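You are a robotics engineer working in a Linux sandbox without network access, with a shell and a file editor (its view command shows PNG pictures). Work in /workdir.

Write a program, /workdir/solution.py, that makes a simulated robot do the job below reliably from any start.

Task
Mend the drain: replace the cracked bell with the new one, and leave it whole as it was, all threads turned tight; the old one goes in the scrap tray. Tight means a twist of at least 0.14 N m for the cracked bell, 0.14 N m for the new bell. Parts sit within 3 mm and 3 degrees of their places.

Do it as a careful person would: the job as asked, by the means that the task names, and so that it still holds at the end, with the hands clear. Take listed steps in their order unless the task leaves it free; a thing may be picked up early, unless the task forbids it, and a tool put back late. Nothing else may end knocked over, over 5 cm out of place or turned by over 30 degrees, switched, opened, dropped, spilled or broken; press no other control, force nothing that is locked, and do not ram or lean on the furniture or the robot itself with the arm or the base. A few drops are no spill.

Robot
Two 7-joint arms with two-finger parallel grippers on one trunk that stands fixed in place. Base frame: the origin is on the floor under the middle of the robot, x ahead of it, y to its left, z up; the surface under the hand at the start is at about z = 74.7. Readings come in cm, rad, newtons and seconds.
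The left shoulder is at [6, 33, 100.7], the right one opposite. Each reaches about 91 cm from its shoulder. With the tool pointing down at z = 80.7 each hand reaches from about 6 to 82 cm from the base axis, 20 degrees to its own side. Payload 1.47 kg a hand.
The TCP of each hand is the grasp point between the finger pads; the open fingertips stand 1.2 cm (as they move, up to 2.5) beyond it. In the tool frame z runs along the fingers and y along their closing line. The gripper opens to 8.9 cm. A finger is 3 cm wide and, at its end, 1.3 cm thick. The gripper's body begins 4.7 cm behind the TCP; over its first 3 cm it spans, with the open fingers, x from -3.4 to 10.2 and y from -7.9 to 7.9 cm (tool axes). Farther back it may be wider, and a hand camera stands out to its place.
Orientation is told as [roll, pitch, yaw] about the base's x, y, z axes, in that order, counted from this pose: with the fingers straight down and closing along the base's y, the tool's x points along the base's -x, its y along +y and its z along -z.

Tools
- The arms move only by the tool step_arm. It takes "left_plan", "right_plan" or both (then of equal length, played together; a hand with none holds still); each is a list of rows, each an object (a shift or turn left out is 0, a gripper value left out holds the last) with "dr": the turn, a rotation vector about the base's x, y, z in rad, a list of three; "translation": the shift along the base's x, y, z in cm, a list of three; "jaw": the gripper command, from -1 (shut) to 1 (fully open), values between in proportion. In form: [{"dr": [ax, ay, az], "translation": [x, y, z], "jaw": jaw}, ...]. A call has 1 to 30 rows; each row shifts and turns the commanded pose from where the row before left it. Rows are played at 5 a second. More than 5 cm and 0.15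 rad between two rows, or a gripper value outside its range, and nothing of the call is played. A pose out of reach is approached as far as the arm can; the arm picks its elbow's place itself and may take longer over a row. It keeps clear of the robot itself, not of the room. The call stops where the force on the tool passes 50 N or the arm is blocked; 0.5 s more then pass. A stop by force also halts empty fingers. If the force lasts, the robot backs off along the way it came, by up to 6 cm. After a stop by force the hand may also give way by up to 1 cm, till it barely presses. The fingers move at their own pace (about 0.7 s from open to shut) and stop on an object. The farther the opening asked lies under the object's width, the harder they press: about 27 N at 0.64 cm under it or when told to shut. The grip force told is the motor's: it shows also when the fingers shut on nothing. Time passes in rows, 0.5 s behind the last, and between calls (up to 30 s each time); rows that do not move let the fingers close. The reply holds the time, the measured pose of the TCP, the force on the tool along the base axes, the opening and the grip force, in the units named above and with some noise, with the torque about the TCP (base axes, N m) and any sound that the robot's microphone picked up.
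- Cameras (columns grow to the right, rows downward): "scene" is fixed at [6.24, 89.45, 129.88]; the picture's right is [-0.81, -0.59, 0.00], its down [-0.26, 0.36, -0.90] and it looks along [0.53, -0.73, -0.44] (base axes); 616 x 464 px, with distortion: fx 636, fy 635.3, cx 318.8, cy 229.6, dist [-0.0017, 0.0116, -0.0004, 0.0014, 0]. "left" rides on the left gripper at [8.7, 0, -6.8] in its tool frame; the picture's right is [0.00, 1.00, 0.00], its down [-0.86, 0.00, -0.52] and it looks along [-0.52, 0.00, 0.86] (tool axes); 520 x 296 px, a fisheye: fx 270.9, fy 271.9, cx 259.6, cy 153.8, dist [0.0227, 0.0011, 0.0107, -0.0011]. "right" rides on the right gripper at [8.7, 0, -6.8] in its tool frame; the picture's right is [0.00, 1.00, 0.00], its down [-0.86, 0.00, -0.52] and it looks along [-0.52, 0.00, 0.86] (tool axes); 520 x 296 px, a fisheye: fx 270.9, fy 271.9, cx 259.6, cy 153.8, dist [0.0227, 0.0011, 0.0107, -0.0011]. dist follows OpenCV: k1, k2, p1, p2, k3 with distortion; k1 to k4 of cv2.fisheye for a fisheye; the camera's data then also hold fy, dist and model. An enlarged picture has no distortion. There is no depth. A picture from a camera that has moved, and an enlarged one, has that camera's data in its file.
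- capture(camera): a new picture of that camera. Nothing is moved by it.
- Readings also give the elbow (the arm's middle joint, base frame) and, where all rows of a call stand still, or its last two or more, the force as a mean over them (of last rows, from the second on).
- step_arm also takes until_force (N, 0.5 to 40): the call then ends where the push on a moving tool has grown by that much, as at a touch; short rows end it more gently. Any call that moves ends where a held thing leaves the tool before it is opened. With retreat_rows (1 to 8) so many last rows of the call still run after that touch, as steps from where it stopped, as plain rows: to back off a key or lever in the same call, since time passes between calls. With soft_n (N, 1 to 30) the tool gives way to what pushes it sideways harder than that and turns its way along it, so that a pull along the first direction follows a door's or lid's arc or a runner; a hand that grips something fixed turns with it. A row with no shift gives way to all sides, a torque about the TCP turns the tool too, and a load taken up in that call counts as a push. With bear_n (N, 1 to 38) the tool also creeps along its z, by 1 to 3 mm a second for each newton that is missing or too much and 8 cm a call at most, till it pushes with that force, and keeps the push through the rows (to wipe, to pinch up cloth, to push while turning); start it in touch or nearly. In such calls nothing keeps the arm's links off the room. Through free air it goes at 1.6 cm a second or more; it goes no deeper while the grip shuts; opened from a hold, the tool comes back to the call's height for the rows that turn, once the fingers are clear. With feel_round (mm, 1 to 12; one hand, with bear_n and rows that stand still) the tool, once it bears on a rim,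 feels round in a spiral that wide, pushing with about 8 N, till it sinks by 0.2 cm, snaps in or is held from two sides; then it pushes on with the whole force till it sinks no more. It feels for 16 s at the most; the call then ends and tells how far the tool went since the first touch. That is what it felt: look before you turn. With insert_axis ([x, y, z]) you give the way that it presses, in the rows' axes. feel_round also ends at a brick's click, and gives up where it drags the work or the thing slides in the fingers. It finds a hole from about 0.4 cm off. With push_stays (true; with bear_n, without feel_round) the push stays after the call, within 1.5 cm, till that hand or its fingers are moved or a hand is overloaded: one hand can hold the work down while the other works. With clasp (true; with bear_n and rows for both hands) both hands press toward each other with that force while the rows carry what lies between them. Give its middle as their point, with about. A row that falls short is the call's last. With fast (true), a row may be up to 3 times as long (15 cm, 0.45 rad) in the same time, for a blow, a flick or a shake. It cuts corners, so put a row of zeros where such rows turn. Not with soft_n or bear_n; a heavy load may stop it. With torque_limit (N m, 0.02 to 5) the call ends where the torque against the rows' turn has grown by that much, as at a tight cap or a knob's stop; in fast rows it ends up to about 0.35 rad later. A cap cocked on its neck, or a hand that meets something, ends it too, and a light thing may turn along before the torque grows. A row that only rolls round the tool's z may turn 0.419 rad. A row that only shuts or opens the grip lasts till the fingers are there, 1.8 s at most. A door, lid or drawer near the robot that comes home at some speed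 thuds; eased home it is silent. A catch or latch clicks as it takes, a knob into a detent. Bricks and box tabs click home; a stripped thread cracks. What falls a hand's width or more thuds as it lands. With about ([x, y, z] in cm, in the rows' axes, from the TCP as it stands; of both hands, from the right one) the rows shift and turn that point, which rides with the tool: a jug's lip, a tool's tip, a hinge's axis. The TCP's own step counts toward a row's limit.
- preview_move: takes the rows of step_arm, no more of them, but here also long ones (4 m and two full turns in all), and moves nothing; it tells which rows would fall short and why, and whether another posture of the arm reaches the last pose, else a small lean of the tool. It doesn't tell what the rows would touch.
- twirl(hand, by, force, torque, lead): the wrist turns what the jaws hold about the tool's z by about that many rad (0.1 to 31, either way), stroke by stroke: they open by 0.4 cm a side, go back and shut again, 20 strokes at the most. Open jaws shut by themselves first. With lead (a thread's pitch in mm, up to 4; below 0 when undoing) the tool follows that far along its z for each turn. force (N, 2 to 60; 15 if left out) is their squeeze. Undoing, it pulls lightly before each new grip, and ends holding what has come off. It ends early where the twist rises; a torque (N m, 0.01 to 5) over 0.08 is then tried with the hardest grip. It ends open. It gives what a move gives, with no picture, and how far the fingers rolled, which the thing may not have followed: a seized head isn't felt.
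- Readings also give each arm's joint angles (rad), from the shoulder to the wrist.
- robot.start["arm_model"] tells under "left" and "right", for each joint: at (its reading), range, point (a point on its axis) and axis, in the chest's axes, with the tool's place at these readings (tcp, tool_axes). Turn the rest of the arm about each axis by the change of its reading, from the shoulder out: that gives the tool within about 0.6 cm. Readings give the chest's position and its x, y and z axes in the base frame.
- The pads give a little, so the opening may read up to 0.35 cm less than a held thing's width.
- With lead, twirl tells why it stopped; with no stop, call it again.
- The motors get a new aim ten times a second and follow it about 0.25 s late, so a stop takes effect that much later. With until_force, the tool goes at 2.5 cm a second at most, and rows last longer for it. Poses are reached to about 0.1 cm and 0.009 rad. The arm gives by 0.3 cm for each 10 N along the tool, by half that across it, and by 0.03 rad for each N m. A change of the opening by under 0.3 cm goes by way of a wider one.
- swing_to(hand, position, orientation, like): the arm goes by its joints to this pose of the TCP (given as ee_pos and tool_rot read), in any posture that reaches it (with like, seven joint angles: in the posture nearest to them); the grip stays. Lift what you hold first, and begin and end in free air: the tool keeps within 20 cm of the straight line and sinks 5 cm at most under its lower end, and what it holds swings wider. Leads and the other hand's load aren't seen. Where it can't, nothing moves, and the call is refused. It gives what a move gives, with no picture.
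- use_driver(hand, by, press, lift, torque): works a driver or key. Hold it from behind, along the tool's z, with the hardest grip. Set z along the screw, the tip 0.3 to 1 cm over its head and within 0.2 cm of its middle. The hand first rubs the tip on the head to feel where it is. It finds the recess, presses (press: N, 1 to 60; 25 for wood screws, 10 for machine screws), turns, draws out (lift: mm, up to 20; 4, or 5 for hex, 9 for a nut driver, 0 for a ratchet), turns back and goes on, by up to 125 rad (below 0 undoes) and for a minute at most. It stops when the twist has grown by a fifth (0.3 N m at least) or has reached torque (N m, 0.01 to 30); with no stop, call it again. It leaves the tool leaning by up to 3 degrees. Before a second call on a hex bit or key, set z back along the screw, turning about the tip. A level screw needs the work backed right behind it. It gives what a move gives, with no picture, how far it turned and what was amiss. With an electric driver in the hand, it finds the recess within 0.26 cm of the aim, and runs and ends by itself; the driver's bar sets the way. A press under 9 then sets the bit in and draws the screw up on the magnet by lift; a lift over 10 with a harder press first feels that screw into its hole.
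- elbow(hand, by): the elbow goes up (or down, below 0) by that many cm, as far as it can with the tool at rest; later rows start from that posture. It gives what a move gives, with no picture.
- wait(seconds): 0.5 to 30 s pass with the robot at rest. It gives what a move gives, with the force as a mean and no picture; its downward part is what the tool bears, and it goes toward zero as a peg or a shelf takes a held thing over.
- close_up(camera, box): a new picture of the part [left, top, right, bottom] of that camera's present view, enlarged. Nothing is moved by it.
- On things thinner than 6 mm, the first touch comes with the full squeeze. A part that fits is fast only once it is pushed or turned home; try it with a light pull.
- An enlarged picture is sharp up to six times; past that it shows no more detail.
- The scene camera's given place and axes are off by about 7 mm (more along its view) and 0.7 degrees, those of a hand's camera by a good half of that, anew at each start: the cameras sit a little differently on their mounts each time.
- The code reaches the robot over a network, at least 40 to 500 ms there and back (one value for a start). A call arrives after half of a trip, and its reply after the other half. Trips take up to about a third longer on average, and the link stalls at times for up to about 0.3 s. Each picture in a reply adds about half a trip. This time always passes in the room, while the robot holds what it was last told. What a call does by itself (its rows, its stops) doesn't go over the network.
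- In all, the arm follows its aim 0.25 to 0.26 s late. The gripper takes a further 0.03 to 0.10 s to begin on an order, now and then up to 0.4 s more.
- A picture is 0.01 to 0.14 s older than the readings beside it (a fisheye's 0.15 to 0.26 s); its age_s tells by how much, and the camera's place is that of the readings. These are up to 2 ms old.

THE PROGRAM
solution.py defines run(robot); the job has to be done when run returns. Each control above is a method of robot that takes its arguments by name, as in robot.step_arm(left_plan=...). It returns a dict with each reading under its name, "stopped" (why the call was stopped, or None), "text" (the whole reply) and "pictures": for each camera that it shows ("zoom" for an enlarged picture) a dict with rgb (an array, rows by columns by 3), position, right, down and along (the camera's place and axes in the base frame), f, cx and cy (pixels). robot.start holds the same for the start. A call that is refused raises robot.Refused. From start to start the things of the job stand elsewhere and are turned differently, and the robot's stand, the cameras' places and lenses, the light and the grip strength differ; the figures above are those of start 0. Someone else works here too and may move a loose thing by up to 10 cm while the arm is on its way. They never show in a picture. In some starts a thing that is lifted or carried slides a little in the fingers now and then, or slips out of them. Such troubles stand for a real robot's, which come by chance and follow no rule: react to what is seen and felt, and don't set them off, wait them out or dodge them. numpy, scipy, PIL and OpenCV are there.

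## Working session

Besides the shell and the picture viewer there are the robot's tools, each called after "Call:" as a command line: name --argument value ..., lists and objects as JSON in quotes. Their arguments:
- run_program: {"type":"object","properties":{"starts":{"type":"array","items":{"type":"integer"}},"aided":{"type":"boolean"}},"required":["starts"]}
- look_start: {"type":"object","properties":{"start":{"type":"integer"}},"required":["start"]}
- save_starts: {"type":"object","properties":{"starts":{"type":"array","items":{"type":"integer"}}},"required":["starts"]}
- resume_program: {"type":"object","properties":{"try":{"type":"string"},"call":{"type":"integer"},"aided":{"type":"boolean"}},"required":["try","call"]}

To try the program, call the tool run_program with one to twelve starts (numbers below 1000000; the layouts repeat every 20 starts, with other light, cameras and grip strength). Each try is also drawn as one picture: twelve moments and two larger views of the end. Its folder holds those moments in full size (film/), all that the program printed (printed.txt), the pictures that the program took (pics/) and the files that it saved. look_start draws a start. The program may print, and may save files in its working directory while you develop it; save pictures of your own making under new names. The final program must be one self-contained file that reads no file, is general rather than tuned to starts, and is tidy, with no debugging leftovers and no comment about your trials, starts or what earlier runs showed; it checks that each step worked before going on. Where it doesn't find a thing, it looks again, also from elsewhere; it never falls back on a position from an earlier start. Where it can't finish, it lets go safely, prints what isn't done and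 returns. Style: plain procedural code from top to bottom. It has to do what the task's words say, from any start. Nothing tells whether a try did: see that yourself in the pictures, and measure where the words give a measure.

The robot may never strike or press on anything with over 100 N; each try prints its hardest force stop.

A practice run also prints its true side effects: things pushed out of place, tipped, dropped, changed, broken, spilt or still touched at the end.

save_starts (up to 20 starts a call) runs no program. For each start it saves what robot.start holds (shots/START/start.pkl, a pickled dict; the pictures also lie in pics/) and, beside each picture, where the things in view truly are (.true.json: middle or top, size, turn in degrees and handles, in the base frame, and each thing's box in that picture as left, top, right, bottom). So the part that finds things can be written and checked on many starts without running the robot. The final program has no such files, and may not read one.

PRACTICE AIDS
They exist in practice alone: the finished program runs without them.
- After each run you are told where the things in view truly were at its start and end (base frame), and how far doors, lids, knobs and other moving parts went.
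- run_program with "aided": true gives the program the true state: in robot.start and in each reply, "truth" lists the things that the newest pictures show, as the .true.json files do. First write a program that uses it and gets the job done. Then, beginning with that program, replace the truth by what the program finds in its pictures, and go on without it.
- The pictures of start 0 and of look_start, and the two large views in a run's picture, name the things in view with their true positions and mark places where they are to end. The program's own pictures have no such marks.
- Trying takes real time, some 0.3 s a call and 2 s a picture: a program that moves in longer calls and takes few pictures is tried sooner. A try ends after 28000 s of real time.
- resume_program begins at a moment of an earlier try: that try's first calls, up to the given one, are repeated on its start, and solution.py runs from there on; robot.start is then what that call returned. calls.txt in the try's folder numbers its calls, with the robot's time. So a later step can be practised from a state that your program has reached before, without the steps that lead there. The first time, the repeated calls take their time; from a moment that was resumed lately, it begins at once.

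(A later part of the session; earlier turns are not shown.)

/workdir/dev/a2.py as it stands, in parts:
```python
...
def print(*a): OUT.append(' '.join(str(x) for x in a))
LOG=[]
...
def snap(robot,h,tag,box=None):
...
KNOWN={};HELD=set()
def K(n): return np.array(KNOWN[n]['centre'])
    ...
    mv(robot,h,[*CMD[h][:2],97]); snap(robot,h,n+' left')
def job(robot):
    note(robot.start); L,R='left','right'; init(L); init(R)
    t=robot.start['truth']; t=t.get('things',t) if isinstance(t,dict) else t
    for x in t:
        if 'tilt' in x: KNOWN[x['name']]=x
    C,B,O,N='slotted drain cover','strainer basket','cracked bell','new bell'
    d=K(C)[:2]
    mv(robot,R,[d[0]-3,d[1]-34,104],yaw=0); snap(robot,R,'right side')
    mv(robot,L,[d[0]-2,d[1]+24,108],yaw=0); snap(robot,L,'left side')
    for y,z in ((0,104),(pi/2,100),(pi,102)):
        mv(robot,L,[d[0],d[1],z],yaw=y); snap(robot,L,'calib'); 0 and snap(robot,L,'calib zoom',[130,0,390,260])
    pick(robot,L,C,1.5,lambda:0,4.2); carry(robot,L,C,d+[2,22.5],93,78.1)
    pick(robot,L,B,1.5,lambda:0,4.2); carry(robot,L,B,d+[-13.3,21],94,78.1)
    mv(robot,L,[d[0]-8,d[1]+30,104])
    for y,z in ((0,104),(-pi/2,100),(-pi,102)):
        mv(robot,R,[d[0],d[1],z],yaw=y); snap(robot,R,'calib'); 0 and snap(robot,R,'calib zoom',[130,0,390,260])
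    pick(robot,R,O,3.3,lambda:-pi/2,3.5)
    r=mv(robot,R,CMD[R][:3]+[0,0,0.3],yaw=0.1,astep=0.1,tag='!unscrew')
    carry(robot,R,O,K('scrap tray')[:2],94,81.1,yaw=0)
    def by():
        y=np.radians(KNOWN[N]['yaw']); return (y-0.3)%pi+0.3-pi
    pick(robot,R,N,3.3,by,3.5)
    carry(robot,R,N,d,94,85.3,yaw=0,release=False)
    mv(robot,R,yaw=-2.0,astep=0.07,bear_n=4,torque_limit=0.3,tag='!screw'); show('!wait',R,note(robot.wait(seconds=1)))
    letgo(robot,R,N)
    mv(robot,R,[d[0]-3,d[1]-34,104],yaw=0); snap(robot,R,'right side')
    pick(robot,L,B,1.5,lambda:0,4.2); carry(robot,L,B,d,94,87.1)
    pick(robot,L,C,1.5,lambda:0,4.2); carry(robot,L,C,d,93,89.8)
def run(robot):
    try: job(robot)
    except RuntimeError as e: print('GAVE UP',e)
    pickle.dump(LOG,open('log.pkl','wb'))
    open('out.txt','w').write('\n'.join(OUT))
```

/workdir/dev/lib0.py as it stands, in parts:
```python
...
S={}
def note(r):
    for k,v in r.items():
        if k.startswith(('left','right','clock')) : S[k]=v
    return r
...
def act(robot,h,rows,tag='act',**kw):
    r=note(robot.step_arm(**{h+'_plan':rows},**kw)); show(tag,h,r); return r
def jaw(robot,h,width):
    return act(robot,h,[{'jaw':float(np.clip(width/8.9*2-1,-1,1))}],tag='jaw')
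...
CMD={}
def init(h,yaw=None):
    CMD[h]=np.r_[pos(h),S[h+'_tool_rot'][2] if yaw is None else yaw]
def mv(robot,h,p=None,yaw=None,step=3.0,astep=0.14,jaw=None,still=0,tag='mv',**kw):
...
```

```bash
cd /workdir/dev; cat > geo.py <<'E'
import numpy as np, cv2, pickle, glob
from scipy.spatial.transform import Rotation
from scipy.optimize import least_squares
from scipy import ndimage
def load(run):
    L=pickle.load(open(f'/workdir/runs/{run}/log.pkl','rb'))
    for e in L: e['pic']['rgb']=cv2.imdecode(e['pic']['rgb'],1)
    return L
def tr(e,name):
    for t in e['truth']:
        if name in t['name']: return t
def project(p,X):
    R=np.array([p['right'],p['down'],p['along']]); q=(X-p['position'])@R.T
    if p.get('model')=='fisheye':
        r=np.hypot(q[...,0],q[...,1])+1e-9; th=np.arctan2(r,q[...,2]); k=p['dist']; t2=th*th
        s=th*(1+t2*(k[0]+t2*(k[1]+t2*(k[2]+t2*k[3]))))/r
    else: s=1/q[...,2]
    return np.stack([p['cx']+p['f']*s*q[...,0],p['cy']+p.get('fy',p['f'])*s*q[...,1]],-1)
def top(p,c,z,half,res):
    a=np.arange(-half,half+1e-6,res); X=np.stack(np.broadcast_arrays(c[0]-a[:,None],c[1]-a[None,:],z),-1)
    uv=project(p,X).astype(np.float32)
    return cv2.remap(p['rgb'],uv[...,0],uv[...,1],cv2.INTER_CUBIC)
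def mont(ims,cols,f='/tmp/a.png'):
    h=max(i.shape[0] for i in ims); w=max(i.shape[1] for i in ims)
    M=np.zeros((h*((len(ims)+cols-1)//cols),w*cols,3),np.uint8)
    for k,i in enumerate(ims): M[k//cols*h:k//cols*h+i.shape[0],k%cols*w:k%cols*w+i.shape[1]]=i
    cv2.imwrite(f,M[...,::-1])
E
python3 - <<'E'
from geo import *
L=load('008_start1')
print([ (i,e['tag']) for i,e in enumerate(L)])
sel=[1,2,3,4,5,6,7]
ims=[L[i]['pic']['rgb'] for i in (3,5,7)]
want=['slotted drain cover carried','slotted drain cover lowered','strainer basket lowered','new bell carried','new bell lowered','new bell left']
ims2=[[e for e in L if e['tag']==w][-1]['pic']['rgb'] for w in want]
mont([cv2.resize(i,(400,400)) for i in ims]+[top(L[1]['pic'],[42,30],74.7,25,0.125)],4,'/tmp/b.png')
mont(ims2,3,'/tmp/c.png')
a=cv2.imread('/tmp/b.png')[:,:1560];b=cv2.imread('/tmp/c.png');cv2.imwrite('/tmp/a.png',np.vstack([a,b]))
E
```

```text
[(0, 'right side'), (1, 'left side'), (2, 'calib'), (3, 'calib zoom'), (4, 'calib'), (5, 'calib zoom'), (6, 'calib'), (7, 'calib zoom'), (8, 'slotted drain cover high'), (9, 'slotted drain cover near'), (10, 'slotted drain cover at'), (11, 'slotted drain cover gripped'), (12, 'slotted drain cover lifted'), (13, 'slotted drain cover carried'), (14, 'slotted drain cover lowered'), (15, 'slotted drain cover down'), (16, 'slotted drain cover released'), (17, 'slotted drain cover left'), (18, 'strainer basket high'), (19, 'strainer basket near'), (20, 'strainer basket at'), (21, 'strainer basket gripped'), (22, 'strainer basket lifted'), (23, 'strainer basket carried'), (24, 'strainer basket lowered'), (25, 'strainer basket down'), (26, 'strainer basket released'), (27, 'strainer basket left'), (28, 'calib'), (29, 'calib zoom'), (30, 'calib'), (31, 'calib zoom'), (32, 'calib'),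 (33, 'calib zoom'), (34, 'cracked bell high'), (35, 'cracked bell near'), (36, 'cracked bell at'), (37, 'cracked bell gripped'), (38, 'cracked bell lifted'), (39, 'cracked bell carried'), (40, 'cracked bell lowered'), (41, 'cracked bell down'), (42, 'cracked bell released'), (43, 'cracked bell left'), (44, 'new bell high'), (45, 'new bell near'), (46, 'new bell at'), (47, 'new bell gripped'), (48, 'new bell lifted'), (49, 'new bell carried'), (50, 'new bell lowered'), (51, 'new bell down'), (52, 'new bell released'), (53, 'new bell left'), (54, 'right side'), (55, 'strainer basket high'), (56, 'strainer basket near'), (57, 'strainer basket at'), (58, 'strainer basket gripped'), (59, 'strainer basket lifted'), (60, 'strainer basket carried'), (61, 'strainer basket lowered'), (62, 'strainer basket down'), (63, 'strainer basket released'), (64, 'strainer basket left'), (65, 'slotted drain cover high'), (66, 'slotted drain cover near'), (67, 'slotted drain cover at'), (68, 'slotted drain cover gripped'), (69, 'slotted drain cover lifted'), (70, 'slotted drain cover carried'), (71, 'slotted drain cover lowered'), (72, 'slotted drain cover down'), (73, 'slotted drain cover released'), (74, 'slotted drain cover left')]
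```

View /tmp/a.png

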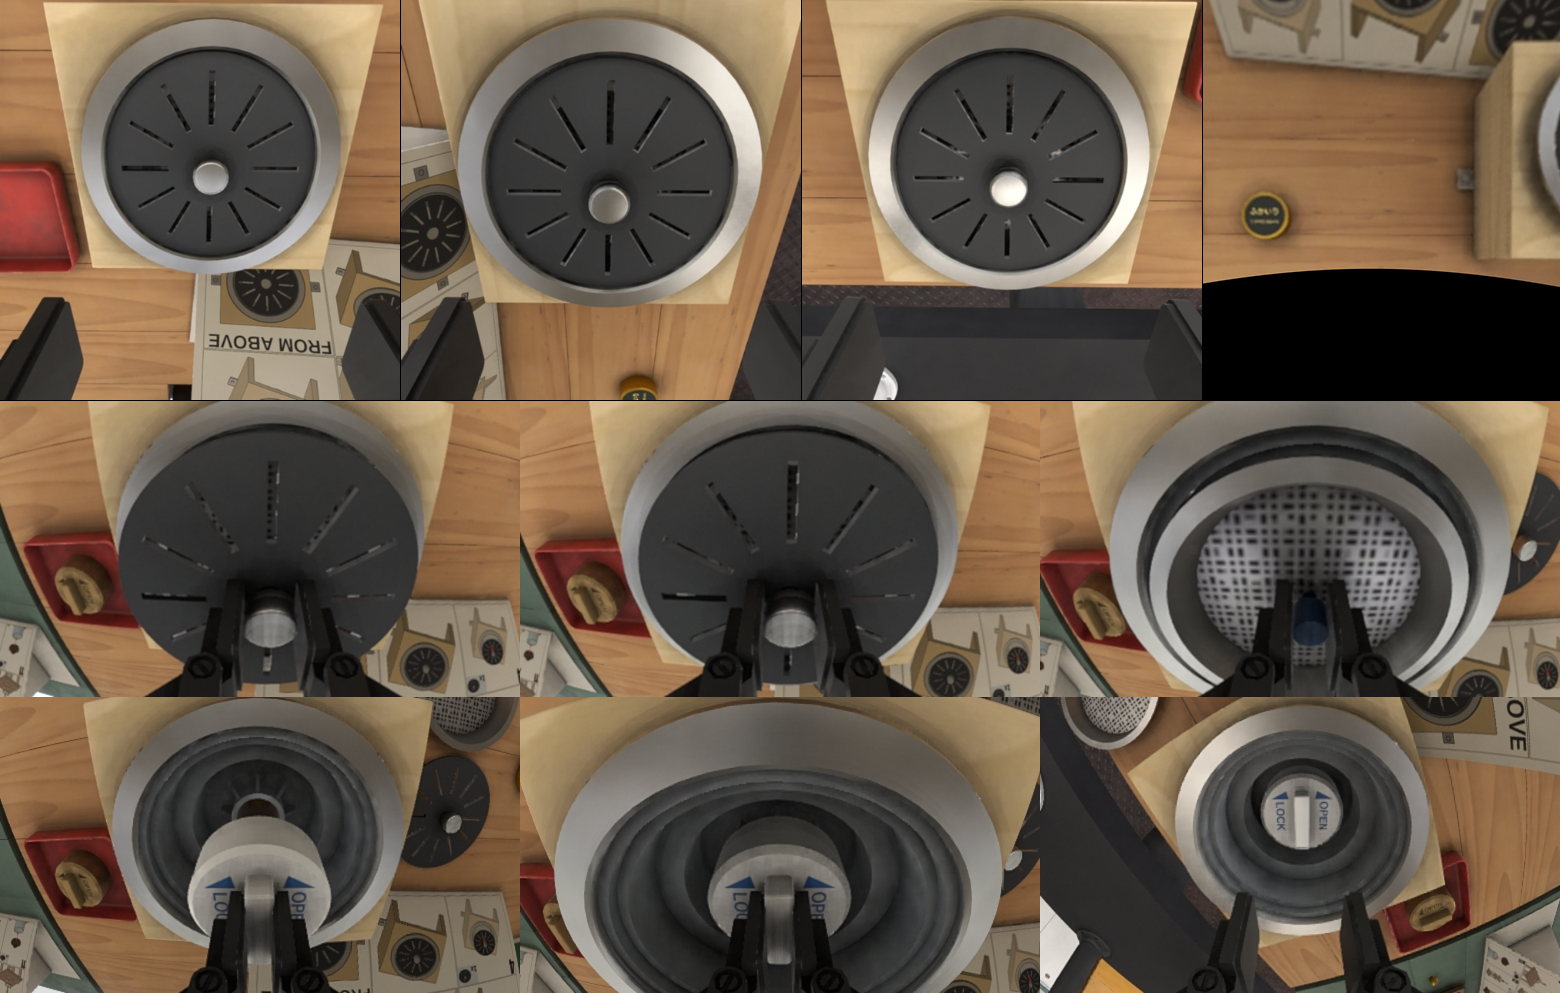

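```bash
cd /workdir/dev; cat > fit0.py <<'E'
from geo import *
def corrected(p,fix):
    R=np.array([p['right'],p['down'],p['along']]); u,_,vt=np.linalg.svd(R); R=u@vt
    q=dict(p); q['position']=p['position']+fix[:3]@R
    q['right'],q['down'],q['along']=Rotation.from_rotvec(fix[3:]).as_matrix()@R
    return q
def lab(p):
    if 'lab' not in p:
        l=cv2.cvtColor(p['rgb'].astype(np.float32)/255,cv2.COLOR_RGB2Lab)
        p['lab']=cv2.GaussianBlur(l,(0,0),0.7)*np.float32([1,1.5,1.5])
    return p['lab']
def circle(c,r,a): return np.asarray(c)+r*np.stack([np.cos(a),np.sin(a),0*a],-1)
def sample(img,uv):
    uv=uv.astype(np.float32); return cv2.remap(img,uv[...,0],uv[...,1],cv2.INTER_LINEAR,borderMode=cv2.BORDER_CONSTANT,borderValue=(np.nan,)*3)
A=np.linspace(0,2*np.pi,120,endpoint=False)
def edges(p,img,c,r,reach):
    uv=project(p,circle(c,r,A)); t=project(p,circle(c,r,A+.01))-uv; n=np.stack([t[:,1],-t[:,0]],-1); n/=np.linalg.norm(n,axis=1)[:,None]
    s=np.arange(-reach-1,reach+1.01,.5)
    prof=sample(img,uv[:,None]+s[None,:,None]*n[:,None]); g=np.linalg.norm(prof[:,4:]-prof[:,:-4],axis=-1); s=s[2:-2]
    ok=np.isfinite(g).all(1); g=np.nan_to_num(g); k=g.argmax(1); ok&=(k>0)&(k<len(s)-1); k=np.clip(k,1,len(s)-2); i=np.arange(len(k))
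    a,b,d=g[i,k-1],g[i,k],g[i,k+1]; off=s[k]+.25*(a-d)/np.minimum(a-2*b+d,-1e-6); ok&=b>4
    return A[ok],(uv+off[:,None]*n)[ok],n[ok]
def calib(pics,c,r,freeR=False,freexy=True):
    x=np.r_[np.zeros(6),c[:2],r]
    for reach in (14,8,4,3):
        E=[edges(corrected(p,x[:6]),lab(p),[*x[6:8],c[2]],x[8],reach*p['f']/271) for p in pics]
        def res(y):
            o=[((project(corrected(p,y[:6]),circle([*y[6:8],c[2]],y[8],a))-uv)*n).sum(1)*271/p['f'] for p,(a,uv,n) in zip(pics,E)]
            return np.r_[np.concatenate(o),y[:3]/.3*.4,y[3:6]/.007*.4,(y[8]-r)*(0 if freeR else 1e3),(y[6:8]-c[:2])*(0 if freexy else 1e3)]
        s=least_squares(res,x,loss='soft_l1',f_scale=.3,x_scale=np.r_[1,1,1,.05,.05,.05,1,1,1]); x=s.x
    return x,np.median(np.abs(s.fun))
RUNS=['008_start1','008_start2','008_start3','008_start4']+[f'009_start{i}' for i in (6,7,8,9,10)]
if __name__=='__main__':
  np.set_printoptions(precision=3,suppress=True,linewidth=150)
  for run in RUNS:
    L=load(run); d=np.array(tr(L[2],'cover')['centre'])
    for h in ('left','right'):
        for tags in (('calib','slotted drain cover high','slotted drain cover near','cracked bell high','cracked bell near'),):
            pics=[e['pic'] for e in L[:len(L)//2+2] if e['hand']==h and e['tag'] in tags and np.hypot(*(e['pos']-d)[:2])<1]
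            x,m=calib(pics,np.r_[d[:2],87.4],9.2,True)
            print(run,h,len(pics),x[:3],np.degrees(x[3:6]),x[6:8]-d[:2],x[8:],round(m,2))
E
python3 fit0.py
```

```text
008_start1 left 5 [-1.796  1.624  3.764] [-4.773 -5.288 -0.42 ] [-0.007  0.043] [7.256] 0.76
008_start1 right 5 [-0.056 -0.48  -0.021] [ 0.36  -0.166  0.069] [0.008 0.066] [9.061] 0.22
008_start2 left 5 [1.715 0.422 0.032] [-0.763  4.117  0.237] [-0.254 -0.038] [8.796] 0.76Traceback (most recent call last):
  File "/workdir/dev/fit0.py", line 40, in <module>
    x,m=calib(pics,np.r_[d[:2],87.4],9.2,True)
        ~~~~~^^^^^^^^^^^^^^^^^^^^^^^^^^^^^^^^^
  File "/workdir/dev/fit0.py", line 30, in calib
    s=least_squares(res,x,loss='soft_l1',f_scale=.3,x_scale=np.r_[1,1,1,.05,.05,.05,1,1,1]); x=s.x
    return func(*args, **kwargs)
    vector_fun = VectorFunction(
        fun_wrapped,
    ...<6 lines>...
        workers=workers
    )
    self._update_fun()
    ~~~~~~~~~~~~~~~~^^
    self.f = self.fun_wrapped(xp_copy(self.x))
             ~~~~~~~~~~~~~~~~^^^^^^^^^^^^^^^^^
    return np.atleast_1d(self.fun(x))
                         ~~~~~~~~^^^
    return self.f(x, *self.args, **self.kwargs)
           ~~~~~~^^^^^^^^^^^^^^^^^^^^^^^^^^^^^^
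  File "/workdir/dev/fit0.py", line 29, in res
    return np.r_[np.concatenate(o),y[:3]/.3*.4,y[3:6]/.007*.4,(y[8]-r)*(0 if freeR else 1e3),(y[6:8]-c[:2])*(0 if freexy else 1e3)]
                 ~~~~~~~~~~~~~~^^^
ValueError: need at least one array to concatenate
```

```bash
cd /workdir/dev; python3 - <<'E'
s=open('fit0.py').read()
s=s.replace("def edges(p,img,c,r,reach):","def edges(p,img,c,r,reach,w=None):")
s=s.replace("n/=np.linalg.norm(n,axis=1)[:,None]\n","n/=np.linalg.norm(n,axis=1)[:,None]; n*=np.sign(((project(p,circle(c,r+.1,A))-uv)*n).sum(1))[:,None]\n")
s=s.replace("g=np.linalg.norm(prof[:,4:]-prof[:,:-4],axis=-1);","g=prof[:,4:]-prof[:,:-4]; g=np.linalg.norm(g,axis=-1) if w is None else g@w;")
s=s.replace("x[8],reach*p['f']/271)","x[8],reach*p['f']/271,np.array([0,.3,1.]) if reach>3 else None)")
s=s.replace("for run in RUNS:\n    L=load(run); d","for run in RUNS:\n    L=load(run); d").replace("L[:len(L)//2+2]","L[:[e['tag'] for e in L].index('cracked bell at')]")
open('fit0.py','w').write(s)
E
python3 fit0.py
```

```text
008_start1 left 5 [-0.432  0.298  0.103] [-0.14   0.117  0.064] [-0.085  0.064] [9.094] 0.22
008_start1 right 5 [-0.058 -0.474 -0.022] [ 0.348 -0.172  0.081] [0.008 0.065] [9.062] 0.22
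008_start2 left 5 [ 0.051 -0.422  0.29 ] [-0.041 -0.8    0.002] [-0.139  0.015] [9.158] 0.2
008_start2 right 5 [-0.09  -0.494  0.077] [ 0.7   -0.211  0.167] [-0.054  0.104] [9.123] 0.2
008_start3 left 5 [ 0.051 -0.18  -0.408] [ 0.06  -0.776  0.171] [0.057 0.002] [9.037] 0.18
008_start3 right 5 [-0.054  0.33   0.296] [ 0.143 -0.062 -0.003] [-0.028 -0.029] [9.111] 0.18
008_start4 left 5 [-0.126 -0.244 -0.397] [-0.301 -0.355 -0.245] [-0.046  0.061] [9.188] 0.18
008_start4 right 5 [-0.44  -0.262  0.359] [ 0.617  0.199 -0.018] [-0.012  0.118] [9.129] 0.18
009_start6 left 5 [-0.261 -0.093 -0.421] [ 0.458 -0.357 -0.227] [ 0.013 -0.059] [9.115] 0.12
009_start6 right 5 [ 0.251 -0.028  0.228] [ 0.026 -0.189 -0.071] [-0.05  -0.102] [9.032] 0.12
009_start7 left 5 [-0.145 -0.171 -0.342] [ 0.506 -0.723 -0.203] [-0.052 -0.044] [9.132] 0.25
009_start7 right 5 [-0.06   0.127  0.558] [ 0.089 -0.151 -0.165] [-0.017  0.069] [9.106] 0.22
009_start8 left 5 [ 0.197 -0.466 -0.08 ] [0.317 0.242 0.157] [-0.043 -0.03 ] [9.037] 0.21
009_start8 right 5 [-0.041  0.605 -0.181] [-0.015  0.687 -0.903] [-0.05   0.123] [9.19] 0.4
009_start9 left 5 [ 0.138 -0.444  0.999] [-0.288  0.176  0.448] [-0.006  0.085] [9.084] 0.19
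009_start9 right 5 [-0.068  0.15  -0.72 ] [0.116 0.231 0.012] [0.062 0.077] [9.106] 0.16
009_start10 left 5 [ 0.743 -0.136 -0.156] [ 0.232 -0.396  0.251] [0.096 0.007] [8.947] 0.3
009_start10 right 5 [-0.154 -0.064  0.042] [-0.284  0.235 -1.164] [-0.05   0.046] [8.937] 0.31
```

```bash
cd /workdir/dev; cat > t1.py <<'E'
from fit0 import *
np.set_printoptions(precision=3,suppress=True,linewidth=150)
import matplotlib
E
python3 -c "import matplotlib; print(matplotlib.__version__)"; cat > t1.py <<'E'
from fit0 import *
np.set_printoptions(precision=3,suppress=True,linewidth=150)
ims=[]
for run in RUNS[:4]:
    L=load(run); d=np.array(tr(L[2],'cover')['centre'])
    for h in ('left','right'):
        es=[e for e in L if e['hand']==h and e['tag']=='calib zoom']
        pics=[e['pic'] for e in es]
        x,m=calib(pics,np.r_[d[:2],87.4],9.1,True)
        print(run,h,len(pics),x[:3],np.degrees(x[3:6]),x[6:8]-d[:2],x[8:],round(m,2))
        e0=[e for e in L if e['hand']==h and e['tag']=='calib']
        print('    moved between capture and zoom',[np.round(a['pic']['position']-b['pic']['position'],2) for a,b in zip(es,e0)])
        if run==RUNS[0]:
          for p in pics:
            q=corrected(p,x[:6]); rr=np.arange(6.8,9.8,.02); aa=np.linspace(0,2*np.pi,780)
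            X=np.array([*x[6:8],87.4])+rr[:,None,None]*np.stack([np.cos(aa),np.sin(aa),0*aa],-1)
            uv=project(q,X).astype(np.float32); ims.append(cv2.remap(p['rgb'],uv[...,0],uv[...,1],cv2.INTER_CUBIC))
mont(ims,2)
E
python3 t1.py
```

```text
008_start1 left 3 [-0.407  0.315  0.233] [-0.283  0.261  0.142] [-0.067  0.066] [9.043] 0.12
    moved between capture and zoom [array([0.  , 0.03, 0.  ]), array([-0.02,  0.  ,  0.01]), array([-0.01, -0.01, -0.01])]
008_start1 right 3 [-0.048 -0.441  0.099] [ 0.084 -0.117 -0.047] [0.055 0.084] [9.02] 0.09
    moved between capture and zoom [array([ 0.06, -0.01,  0.07]), array([-0.02,  0.01,  0.02]), array([0.  , 0.01, 0.  ])]
008_start2 left 3 [ 0.112 -0.289  0.468] [-0.458 -0.554 -0.094] [-0.132  0.018] [9.088] 0.18
    moved between capture and zoom [array([-0.01,  0.02,  0.  ]), array([0., 0., 0.]), array([0., 0., 0.])]
008_start2 right 3 [-0.021 -0.31   0.324] [ 0.152  0.089 -0.101] [-0.042  0.102] [9.026] 0.12
    moved between capture and zoom [array([0., 0., 0.]), array([0.  , 0.  , 0.01]), array([0.01, 0.  , 0.  ])]
008_start3 left 3 [ 0.192 -0.086 -0.397] [-0.228 -0.394  0.101] [ 0.069 -0.008] [9.043] 0.14
    moved between capture and zoom [array([-0.01, -0.01,  0.02]), array([0., 0., 0.]), array([-0.01, -0.01, -0.03])]
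008_start3 right 3 [-0.092  0.311  0.469] [ 0.045 -0.139 -0.047] [ 0.023 -0.027] [9.055] 0.1
    moved between capture and zoom [array([-0.03,  0.  ,  0.02]), array([-0.02,  0.01,  0.  ]), array([0.  , 0.  , 0.01])]
008_start4 left 3 [-0.059 -0.311 -0.142] [-0.322 -0.133 -0.254] [-0.054  0.057] [9.086] 0.11
    moved between capture and zoom [array([0.  , 0.02, 0.  ]), array([-0.01,  0.01,  0.  ]), array([ 0.  ,  0.  , -0.01])]
008_start4 right 3 [-0.449 -0.191  0.434] [ 0.356  0.224 -0.087] [-0.009  0.124] [9.092] 0.11
    moved between capture and zoom [array([ 0.01, -0.02, -0.02]), array([0.  , 0.01, 0.01]), array([ 0.  ,  0.02, -0.02])]Traceback (most recent call last):
  File "<string>", line 1, in <module>
    import matplotlib; print(matplotlib.__version__)
    ^^^^^^^^^^^^^^^^^
ModuleNotFoundError: No module named 'matplotlib'
```

View /tmp/a.png

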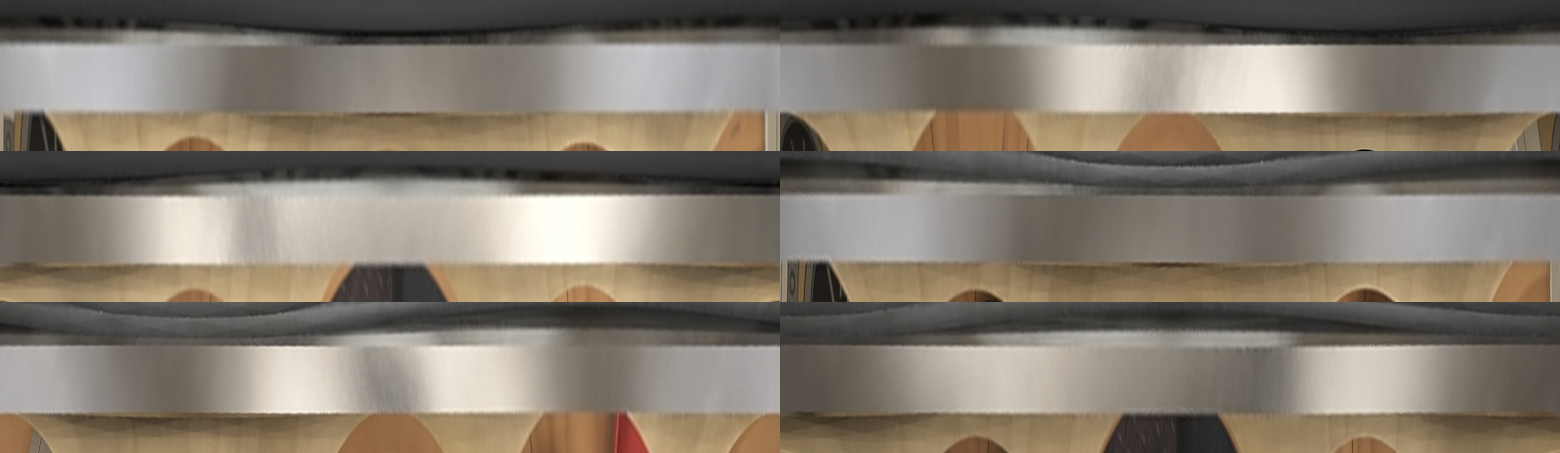

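```bash
cd /workdir/dev; cat > t2.py <<'E'
from fit0 import *
np.set_printoptions(precision=2,suppress=True,linewidth=170)
FIX={}
def single(q,img,c,r):
    x=np.array(c,float)
    for reach in (5,3):
        a,uv,n=edges(q,img,x,r,reach*q['f']/271,np.array([0,.3,1.]) if reach>3 else None)
        x=least_squares(lambda y:((project(q,circle(y,r,a))-uv)*n).sum(1),x,loss='soft_l1',f_scale=.3).x
    return x
for run in RUNS:
    L=load(run); d=np.array(tr(L[2],'cover')['centre']); d[2]=87.55
    for h in ('left','right'):
        es=[e for e in L if e['hand']==h and np.hypot(*(e['pos']-d)[:2])<1 and ('calib' in e['tag'] or e['tag'].split()[-1] in ('near','high','gripped'))]
        x,m=calib([e['pic'] for e in es],d,9.0)
        FIX[run,h]=x
        if run in RUNS[:4]:
          print(run,h,len(es),x[:3],np.degrees(x[3:6]),x[6:8]-d[:2],round(m,2))
          print('     ',*[f"{e['pos'][2]:.0f}/{np.degrees(e['rpy'][2]):.0f}:{single(corrected(e['pic'],x[:6]),lab(e['pic']),d,9.0)-d}" for e in es if e['tag']!='calib'])
print(np.mean([v[:6] for v in FIX.values()],0))
pickle.dump(FIX,open('fix.pkl','wb'))
E
python3 t2.py
```

```text
008_start1 left 12 [-0.38  0.34 -0.03] [-0.08  0.33 -0.1 ] [-0.08  0.06] 0.28
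      104/0:[-0.13  0.1   0.23] 100/90:[-0.09 -0.02  0.22] 102/-180:[0.   0.05 0.25] 102/-0:[-0.14  0.04  0.23] 96/-0:[-0.19  0.06  0.15] 90/-0:[-0.16  0.05  0.06] 99/0:[-0.19  0.05  0.17] 93/0:[-0.17  0.06  0.13] 87/0:[-0.16  0.06  0.05]
008_start1 right 9 [ 0.15 -0.4  -0.2 ] [ 0.28  0.41 -0.57] [0.04 0.08] 0.28
      104/0:[-0.01  0.08  0.21] 100/-90:[0.07 0.16 0.21] 102/-180:[0.1  0.08 0.22] 96/-90:[0.03 0.18 0.15] 91/-90:[0.03 0.17 0.08] 85/-90:[0.04 0.16 0.01]
008_start2 left 12 [ 0.25 -0.36  0.3 ] [-0.05 -0.15 -0.84] [-0.13  0.01] 0.29
      104/0:[-0.17  0.05  0.24] 100/90:[-0.16 -0.09  0.23] 102/-180:[-0.06  0.01  0.26] 102/-1:[-0.22 -0.01  0.23] 96/-0:[-0.24  0.02  0.12] 90/-0:[-0.22  0.02  0.09] 99/0:[-0.24  0.01  0.16] 93/0:[-0.21 -0.02  0.1 ] 87/0:[-0.22  0.01  0.04]
008_start2 right 9 [-0.04 -0.24  0.06] [ 0.25  0.02 -0.22] [-0.05  0.1 ] 0.29
      104/0:[-0.1   0.13  0.19] 100/-90:[-0.03  0.17  0.18] 102/180:[0.03 0.08 0.2 ] 95/-90:[-0.08  0.22  0.12] 91/-90:[-0.08  0.09  0.05] 85/-90:[-0.04  0.18  0.01]
008_start3 left 12 [ 0.16 -0.06 -0.58] [-0.05 -0.54  0.33] [ 0.06 -0.  ] 0.22
      104/0:[ 0.03 -0.    0.19] 100/90:[ 0.04 -0.04  0.15] 102/-180:[ 0.11 -0.02  0.14] 102/-0:[-0.   -0.01  0.15] 96/-0:[-0.    0.03  0.09] 90/-0:[-0.   -0.    0.04] 99/-0:[-0.    0.01  0.11] 93/-0:[ 0.01 -0.01  0.07] 87/-0:[ 0.01 -0.01  0.02]
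008_start3 right 9 [0.03 0.37 0.21] [0.16 0.11 0.03] [ 0.01 -0.03] 0.27
      104/0:[-0.06 -0.03  0.27] 100/-90:[0.03 0.04 0.24] 102/180:[ 0.11 -0.03  0.25] 96/-90:[-0.01  0.09  0.15] 91/-90:[-0.    0.07  0.07] 85/-90:[0.04 0.02 0.04]
008_start4 left 12 [ 0.02 -0.2  -0.31] [-0.33 -0.05 -0.04] [-0.06  0.05] 0.28
      104/0:[-0.13  0.07  0.26] 100/90:[-0.09 -0.03  0.23] 102/180:[0.03 0.04 0.26] 102/-0:[-0.15  0.05  0.22] 96/0:[-0.17  0.1   0.09] 90/0:[-0.16  0.05  0.08] 99/0:[-0.15  0.01  0.21] 93/0:[-0.18  0.02  0.12] 87/0:[-0.14  0.04  0.06]
008_start4 right 9 [-0.39 -0.18  0.27] [ 0.55  0.38 -0.27] [-0.01  0.12] 0.22
      104/0:[-0.08  0.12  0.26] 100/-90:[-0.    0.22  0.22] 102/180:[0.07 0.11 0.24] 95/-90:[0.   0.22 0.14] 90/-90:[-0.03  0.23  0.09] 85/-90:[-0.    0.21  0.03]
[ 0.08 -0.02 -0.07  0.    0.   -0.01]
```

```bash
cd /workdir/dev; cat > t3.py <<'E'
from fit0 import *
np.set_printoptions(precision=2,suppress=True,linewidth=170)
FIX={};LL={}
for run in RUNS:
    L=LL[run]=load(run); d=np.array(tr(L[2],'cover')['centre']); d[2]=87.5
    for h in ('left','right'):
        es=[e for e in L if e['hand']==h and np.hypot(*(e['pos']-d)[:2])<1 and ('calib' in e['tag'] or e['tag'].split()[-1] in ('near','high','gripped'))]
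        x,m=calib([e['pic'] for e in es],d,9.08,True)
        FIX[run,h]=x
print('mean',np.mean([v for v in FIX.values()],0),'r',np.array([v[8] for v in FIX.values()]))
pickle.dump(FIX,open('fix.pkl','wb'))
def volume(name,tags,rs,hs):
    V=np.zeros((len(hs),len(rs)));N=0
    for run in RUNS:
        L=LL[run]; d=np.array(tr(L[2],'cover')['centre'])
        for e in L:
            if e['tag'] not in tags or tr(e,name) is None: continue
            t=tr(e,name); c=np.array(t['centre']); c[2]=t['foot_top_z'][0]
            if np.hypot(*(c-d)[:2])>.25 and name!='new bell': continue
            x=FIX[run,e['hand']]; c[:2]+=x[6:8]-d[:2]; q=corrected(e['pic'],x[:6]); img=lab(e['pic'])
            X=c+rs[None,:,None,None]*np.stack([np.cos(A),np.sin(A),0*A],-1)[None,None]+hs[:,None,None,None]*np.array([0,0,1.])
            P=sample(img,project(q,X).reshape(-1,len(A),2)).reshape(len(hs),len(rs),len(A),3)
            g=np.zeros(P.shape[:3]); g[:,1:-1]=np.linalg.norm(P[:,2:]-P[:,:-2],axis=-1)
            V+=np.nan_to_num(np.nanmean(np.sqrt(g),2));N+=1
    V/=N; pk=(V==ndimage.maximum_filter(V,(15,7)))
    print(name,N,[(round(rs[j],2),round(hs[i],2),round(V[i,j],2)) for i,j in sorted(zip(*np.nonzero(pk)),key=lambda ij:-V[ij])[:9]])
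    return cv2.resize(np.dstack([(V[::-1]/V.max()*255).astype(np.uint8)]*3),None,fx=2,fy=2)
np.seterr(all='ignore'); import warnings; warnings.simplefilter('ignore'); np.set_printoptions(legacy='1.25')
ims=[volume('cover',['slotted drain cover '+t for t in('high','near','at')]+['calib'],np.arange(.5,9.6,.04),np.arange(-1,3.5,.04)),
volume('basket',['strainer basket '+t for t in('high','near','at','left')],np.arange(.5,9.6,.04),np.arange(-.5,4,.04)),
volume('new bell',['new bell '+t for t in('high','near','at','left')],np.arange(.5,9.6,.04),np.arange(-.5,5.5,.04))]
mont(ims,3)
E
python3 t3.py
```

```text
mean [-0.01 -0.04 -0.08  0.   -0.   -0.   42.76 10.59  9.09] r [9.12 9.11 9.12 9.1  9.08 9.11 9.12 9.12 9.1  9.08 9.09 9.1  9.08 9.11 9.1  9.1  9.08 8.96]
cover 54 [(1.18, 2.32, 3.54), (7.74, 0.76, 2.87), (9.1, 0.8, 2.63), (7.74, 2.52, 1.72), (9.14, -1.0, 1.22), (2.66, -1.0, 0.97), (2.46, 3.48, 0.92), (3.06, 0.2, 0.9), (3.58, 3.2, 0.87)]
basket 34 [(0.78, 2.54, 3.23), (6.18, 2.3, 2.86), (9.1, 3.62, 2.83), (6.98, 2.3, 2.74), (7.74, 3.58, 2.58), (0.82, 1.14, 2.38), (7.1, 2.74, 2.23), (5.5, 0.14, 2.2), (7.22, 3.98, 2.09)]Traceback (most recent call last):
  File "/workdir/dev/t3.py", line 31, in <module>
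    volume('new bell',['new bell '+t for t in('high','near','at','left')],np.arange(.5,9.6,.04),np.arange(-.5,5.5,.04))]
    ~~~~~~^^^^^^^^^^^^^^^^^^^^^^^^^^^^^^^^^^^^^^^^^^^^^^^^^^^^^^^^^^^^^^^^^^^^^^^^^^^^^^^^^^^^^^^^^^^^^^^^^^^^^^^^^^^^^
  File "/workdir/dev/t3.py", line 22, in volume
    P=sample(img,project(q,X).reshape(-1,len(A),2)).reshape(len(hs),len(rs),len(A),3)
      ~~~~~~^^^^^^^^^^^^^^^^^^^^^^^^^^^^^^^^^^^^^^^
  File "/workdir/dev/fit0.py", line 14, in sample
    uv=uv.astype(np.float32); return cv2.remap(img,uv[...,0],uv[...,1],cv2.INTER_LINEAR,borderMode=cv2.BORDER_CONSTANT,borderValue=(np.nan,)*3)
                                     ~~~~~~~~~^^^^^^^^^^^^^^^^^^^^^^^^^^^^^^^^^^^^^^^^^^^^^^^^^^^^^^^^^^^^^^^^^^^^^^^^^^^^^^^^^^^^^^^^^^^^^^^^^
cv2.error: OpenCV(4.12.0) /io/opencv/modules/imgproc/src/imgwarp.cpp:1713: error: (-215:Assertion failed) dst.cols < SHRT_MAX && dst.rows < SHRT_MAX && src.cols < SHRT_MAX && src.rows < SHRT_MAX in function 'remap'
```

View /tmp/a.png

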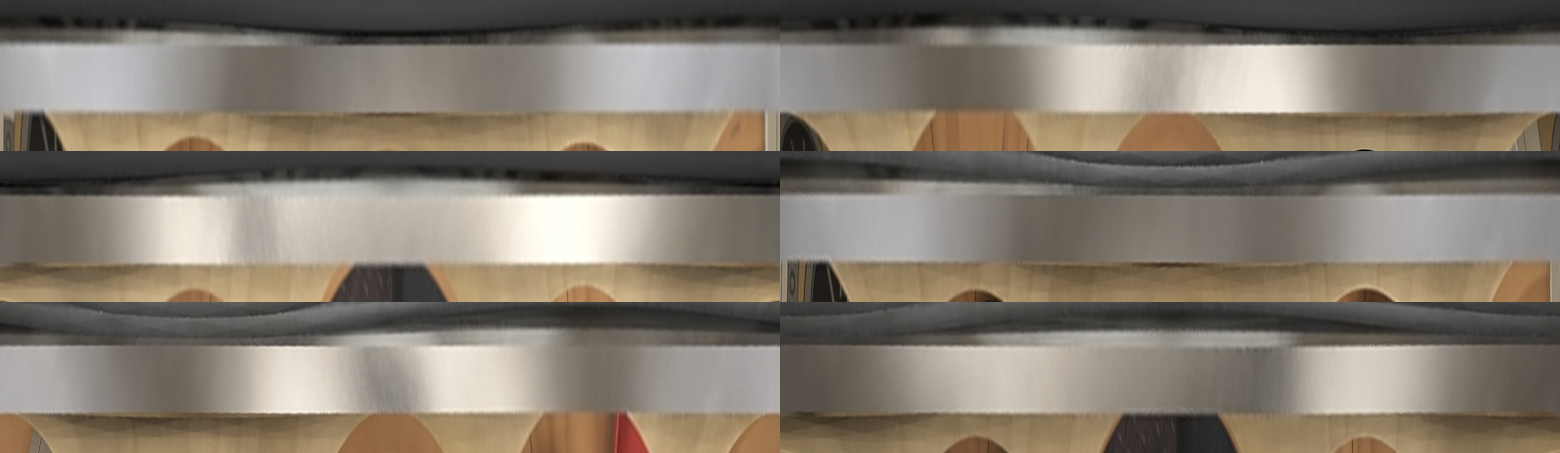

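```bash
cd /workdir/dev; python3 - <<'E'
s=open('t3.py').read()
s=s.replace("d[2]=87.5\n","d[2]=87.57\n").replace("d,9.08,True)","d,9.1,False)")
s=s.replace("if np.hypot(*(c-d)[:2])>.25 and name!='new bell': continue","if np.hypot(*(c-d)[:2])<.25 and name in('cover','basket'): continue")
s=s[:s.index("ims=[volume")]+"""ims=[volume('cover',['slotted drain cover '+t for t in('high','near','at','left')],np.arange(.5,8.2,.04),np.arange(-1,3.5,.04)),
volume('basket',['strainer basket '+t for t in('high','near','at','left')],np.arange(.5,8.2,.04),np.arange(-.5,4,.04)),
volume('new bell',['new bell '+t for t in('high','near','at','left')],np.arange(.5,4.6,.03),np.arange(-.5,5.5,.04)),
volume('cracked bell',['cracked bell '+t for t in('high','near','at','left')],np.arange(.5,4.6,.03),np.arange(-.5,5.5,.04))]
tops=[]
for run in RUNS[:1]+RUNS[4:7]:
    L=LL[run]; d=np.array(tr(L[2],'cover')['centre'])
    for nm,tag,hh,half in (('new bell','new bell high',3.1,4.5),('cracked bell','cracked bell high',3.1,4.5)):
        e=[e for e in L if e['tag']==tag][-1]; t=tr(e,nm); x=FIX[run,e['hand']]; c=np.array(t['centre']); c[:2]+=x[6:8]-d[:2]
        tops.append(top(corrected(e['pic'],x[:6]),c,t['foot_top_z'][0]+hh,half,.025))
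mont(ims+tops,4)
"""
open('t3.py','w').write(s)
E
python3 t3.py
```

```text
mean [ 0.04  0.   -0.14  0.    0.   -0.01 42.76 10.59  9.1 ] r [9.1 9.1 9.1 9.1 9.1 9.1 9.1 9.1 9.1 9.1 9.1 9.1 9.1 9.1 9.1 9.1 9.1 9.1]
cover 39 [(1.18, 2.36, 3.4), (7.5, 0.32, 2.88), (0.74, 0.6, 1.49), (0.54, -0.2, 1.37), (2.98, 0.44, 0.97), (2.38, -1.0, 0.95), (2.38, 3.48, 0.95), (3.46, 2.84, 0.89), (4.26, 3.48, 0.88)]
basket 34 [(0.78, 2.62, 3.1), (6.98, 2.38, 3.03), (6.18, 2.34, 2.88), (0.86, 1.3, 2.39), (5.46, 0.26, 2.01), (1.3, 0.9, 1.88), (5.5, 3.66, 1.87), (6.26, 3.58, 1.85), (1.74, 2.5, 1.81)]
new bell 32 [(3.62, 2.94, 2.72), (3.35, 3.38, 2.11), (2.96, 4.26, 1.67), (2.12, 4.3, 1.62), (3.68, 0.46, 1.58), (2.18, 4.86, 1.55), (2.21, 3.66, 1.52), (2.21, 3.26, 1.51), (2.36, 2.82, 1.5)]
cracked bell 35 [(3.59, 2.98, 2.18), (3.32, 3.34, 1.89), (0.65, 4.38, 1.44), (0.62, 4.9, 1.44), (2.93, 4.26, 1.42), (0.74, 2.74, 1.38), (0.77, 0.98, 1.34), (2.27, 4.82, 1.33), (2.09, 4.34, 1.28)]
```

View /tmp/a.png

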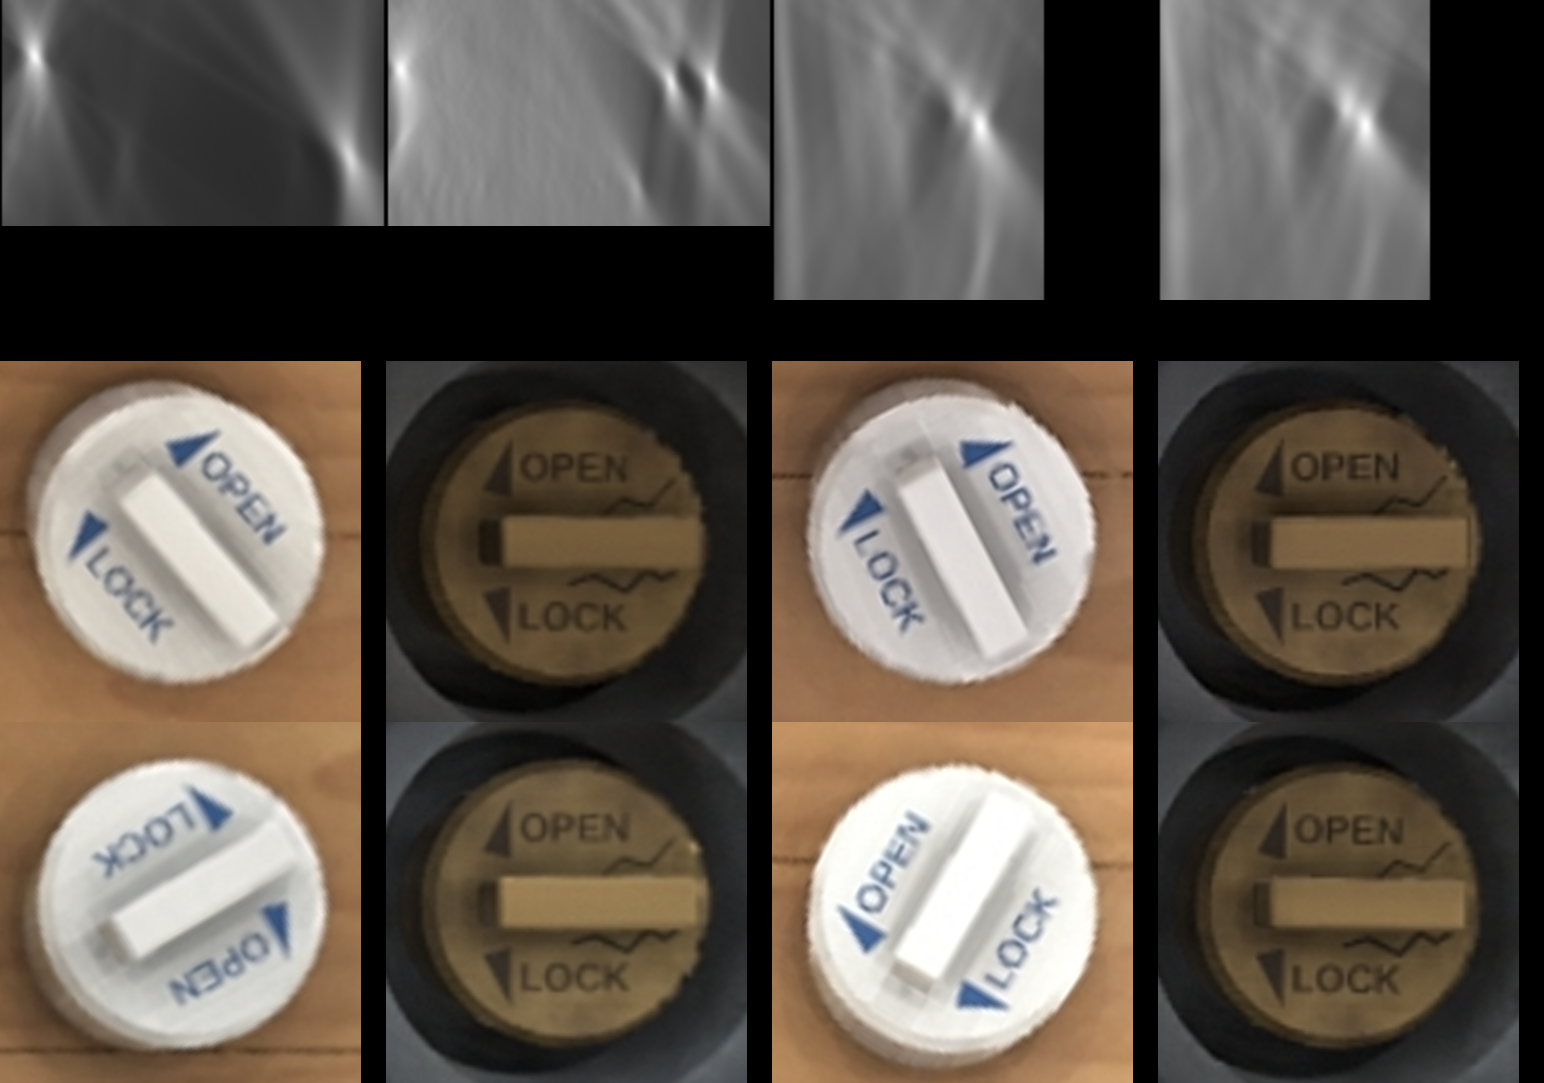

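```bash
cd /workdir/dev; python3 - <<'E'
s=open('a2.py').read()
s=s[:s.index("def job(robot):")]+'''
def see(robot,h,n,tag):
    for k in range(2):
        snap(robot,h,tag); t=[x for x in LOG[-1]['truth'] if x['name']==n]
        if t: return t[0]
        r=robot.capture(camera='scene'); t=[x for x in r['truth'] if x['name']==n] if isinstance(r['truth'],list) else []
        if t: KNOWN[n]=t[0]; return t[0]
        mv(robot,h,[CMD[h][0]-8,CMD[h][1],110])
def quick(robot,h,n,top,yaw,w):
    c=K(n); mv(robot,h,[*CMD[h][:2],97]); mv(robot,h,[c[0],c[1],97],yaw=yaw,jaw=w/8.9*2-1,step=4)
    mv(robot,h,[c[0],c[1],c[2]+top+1.5]); mv(robot,h,[c[0],c[1],c[2]+top-2],step=0.4,until_force=3); mv(robot,h,CMD[h][:3]+[0,0,0.25]); jaw(robot,h,0)
def drops(robot,h,n,top,zc,zlow,d,home,rng,yawf,N):
    for i in range(N):
        if not (i==0 and n=='cracked bell'): quick(robot,h,n,top,yawf(),4)
        mv(robot,h,[*CMD[h][:2],zc])
        u=(home-d)/np.linalg.norm(home-d); out=np.linalg.norm(CMD[h][:2]-d)<8
        s=rng.uniform(1,17 if top<2 else 14); sg=1 if out else -1
        mv(robot,h,[*(d+u*(s-sg*4.8)),zc])
        v=[*(u*sg*2.4),0]
        act(robot,h,[{'translation':v}]*2+[{'translation':v,'jaw':-0.1}]+[{'translation':v}]); CMD[h][:2]+=u*sg*9.6
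        mv(robot,h,[CMD[h][0]-2,CMD[h][1],104],yaw=0)
        t=see(robot,h,n,'drop '+n)
        if t is None: print('DROP',n,sg,round(s,1),'unseen'); return False
        print('DROP',n,sg,round(s,1),np.round(np.array(t['centre'])-[*d,0],1),'tilt',t['tilt'])
        if t['tilt']>3:
            c=K(n); mv(robot,h,[c[0]-1,c[1],103]); snap(robot,h,'fallen '+n); return np.linalg.norm(c[:2]-d)>14 or n=='cracked bell'
    quick(robot,h,n,top,yawf(),4); mv(robot,h,[*CMD[h][:2],zc]); mv(robot,h,[*home,zc]); mv(robot,h,[*home,zlow+1.5]); mv(robot,h,[*home,zlow-2],step=.4,until_force=3); jaw(robot,h,4); mv(robot,h,[*home,100]); return True
def job(robot):
    note(robot.start); L,R='left','right'; init(L); init(R)
    for x in robot.start['truth']:
        if 'tilt' in x: KNOWN[x['name']]=x
    rng=np.random.default_rng(int(S['left_ee_pos'][0]*1000+S['left_ee_pos'][1]*77+robot.start['pictures']['left']['rgb'].sum())%100000)
    C,B,O,N='slotted drain cover','strainer basket','cracked bell','new bell'
    d=K(C)[:2]
    def by(n):
        y=np.radians(KNOWN[n]['yaw']); return (y-0.3)%pi+0.3-pi
    mv(robot,R,[d[0]-3,d[1]-34,104],yaw=0); snap(robot,R,'right side')
    okc=drops(robot,L,C,1.5,92.1,78,d,d+[2,22.5],rng,lambda:0,4)
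    okb=okc and drops(robot,L,B,1.5,92.3,78,d,d+[-13.3,21],rng,lambda:0,4)
    mv(robot,L,[*CMD[L][:2],104]);mv(robot,L,[d[0]-8,d[1]+34,104])
    if okb:
        mv(robot,R,[*d,100]); snap(robot,R,'x'); quick(robot,R,O,3.3,-pi/2,3.5); mv(robot,R,CMD[R][:3]+[0,0,0.3],yaw=0.1,astep=0.1)
        drops(robot,R,O,3.3,94.9,81.1,d,K('scrap tray')[:2],rng,lambda:by(O),4)
    mv(robot,R,[*K(N)[:2],100]); snap(robot,R,'x')
    drops(robot,R,N,3.3,94.9,80.7,d,K(N)[:2],rng,lambda:by(N),4)
'''+s[s.index("def run(robot):"):]
s=s.replace("except RuntimeError","except Exception")
open('a3.py','w').write(s)
E
cat lib0.py a3.py > ../solution.py
```

```text
(no output)
```

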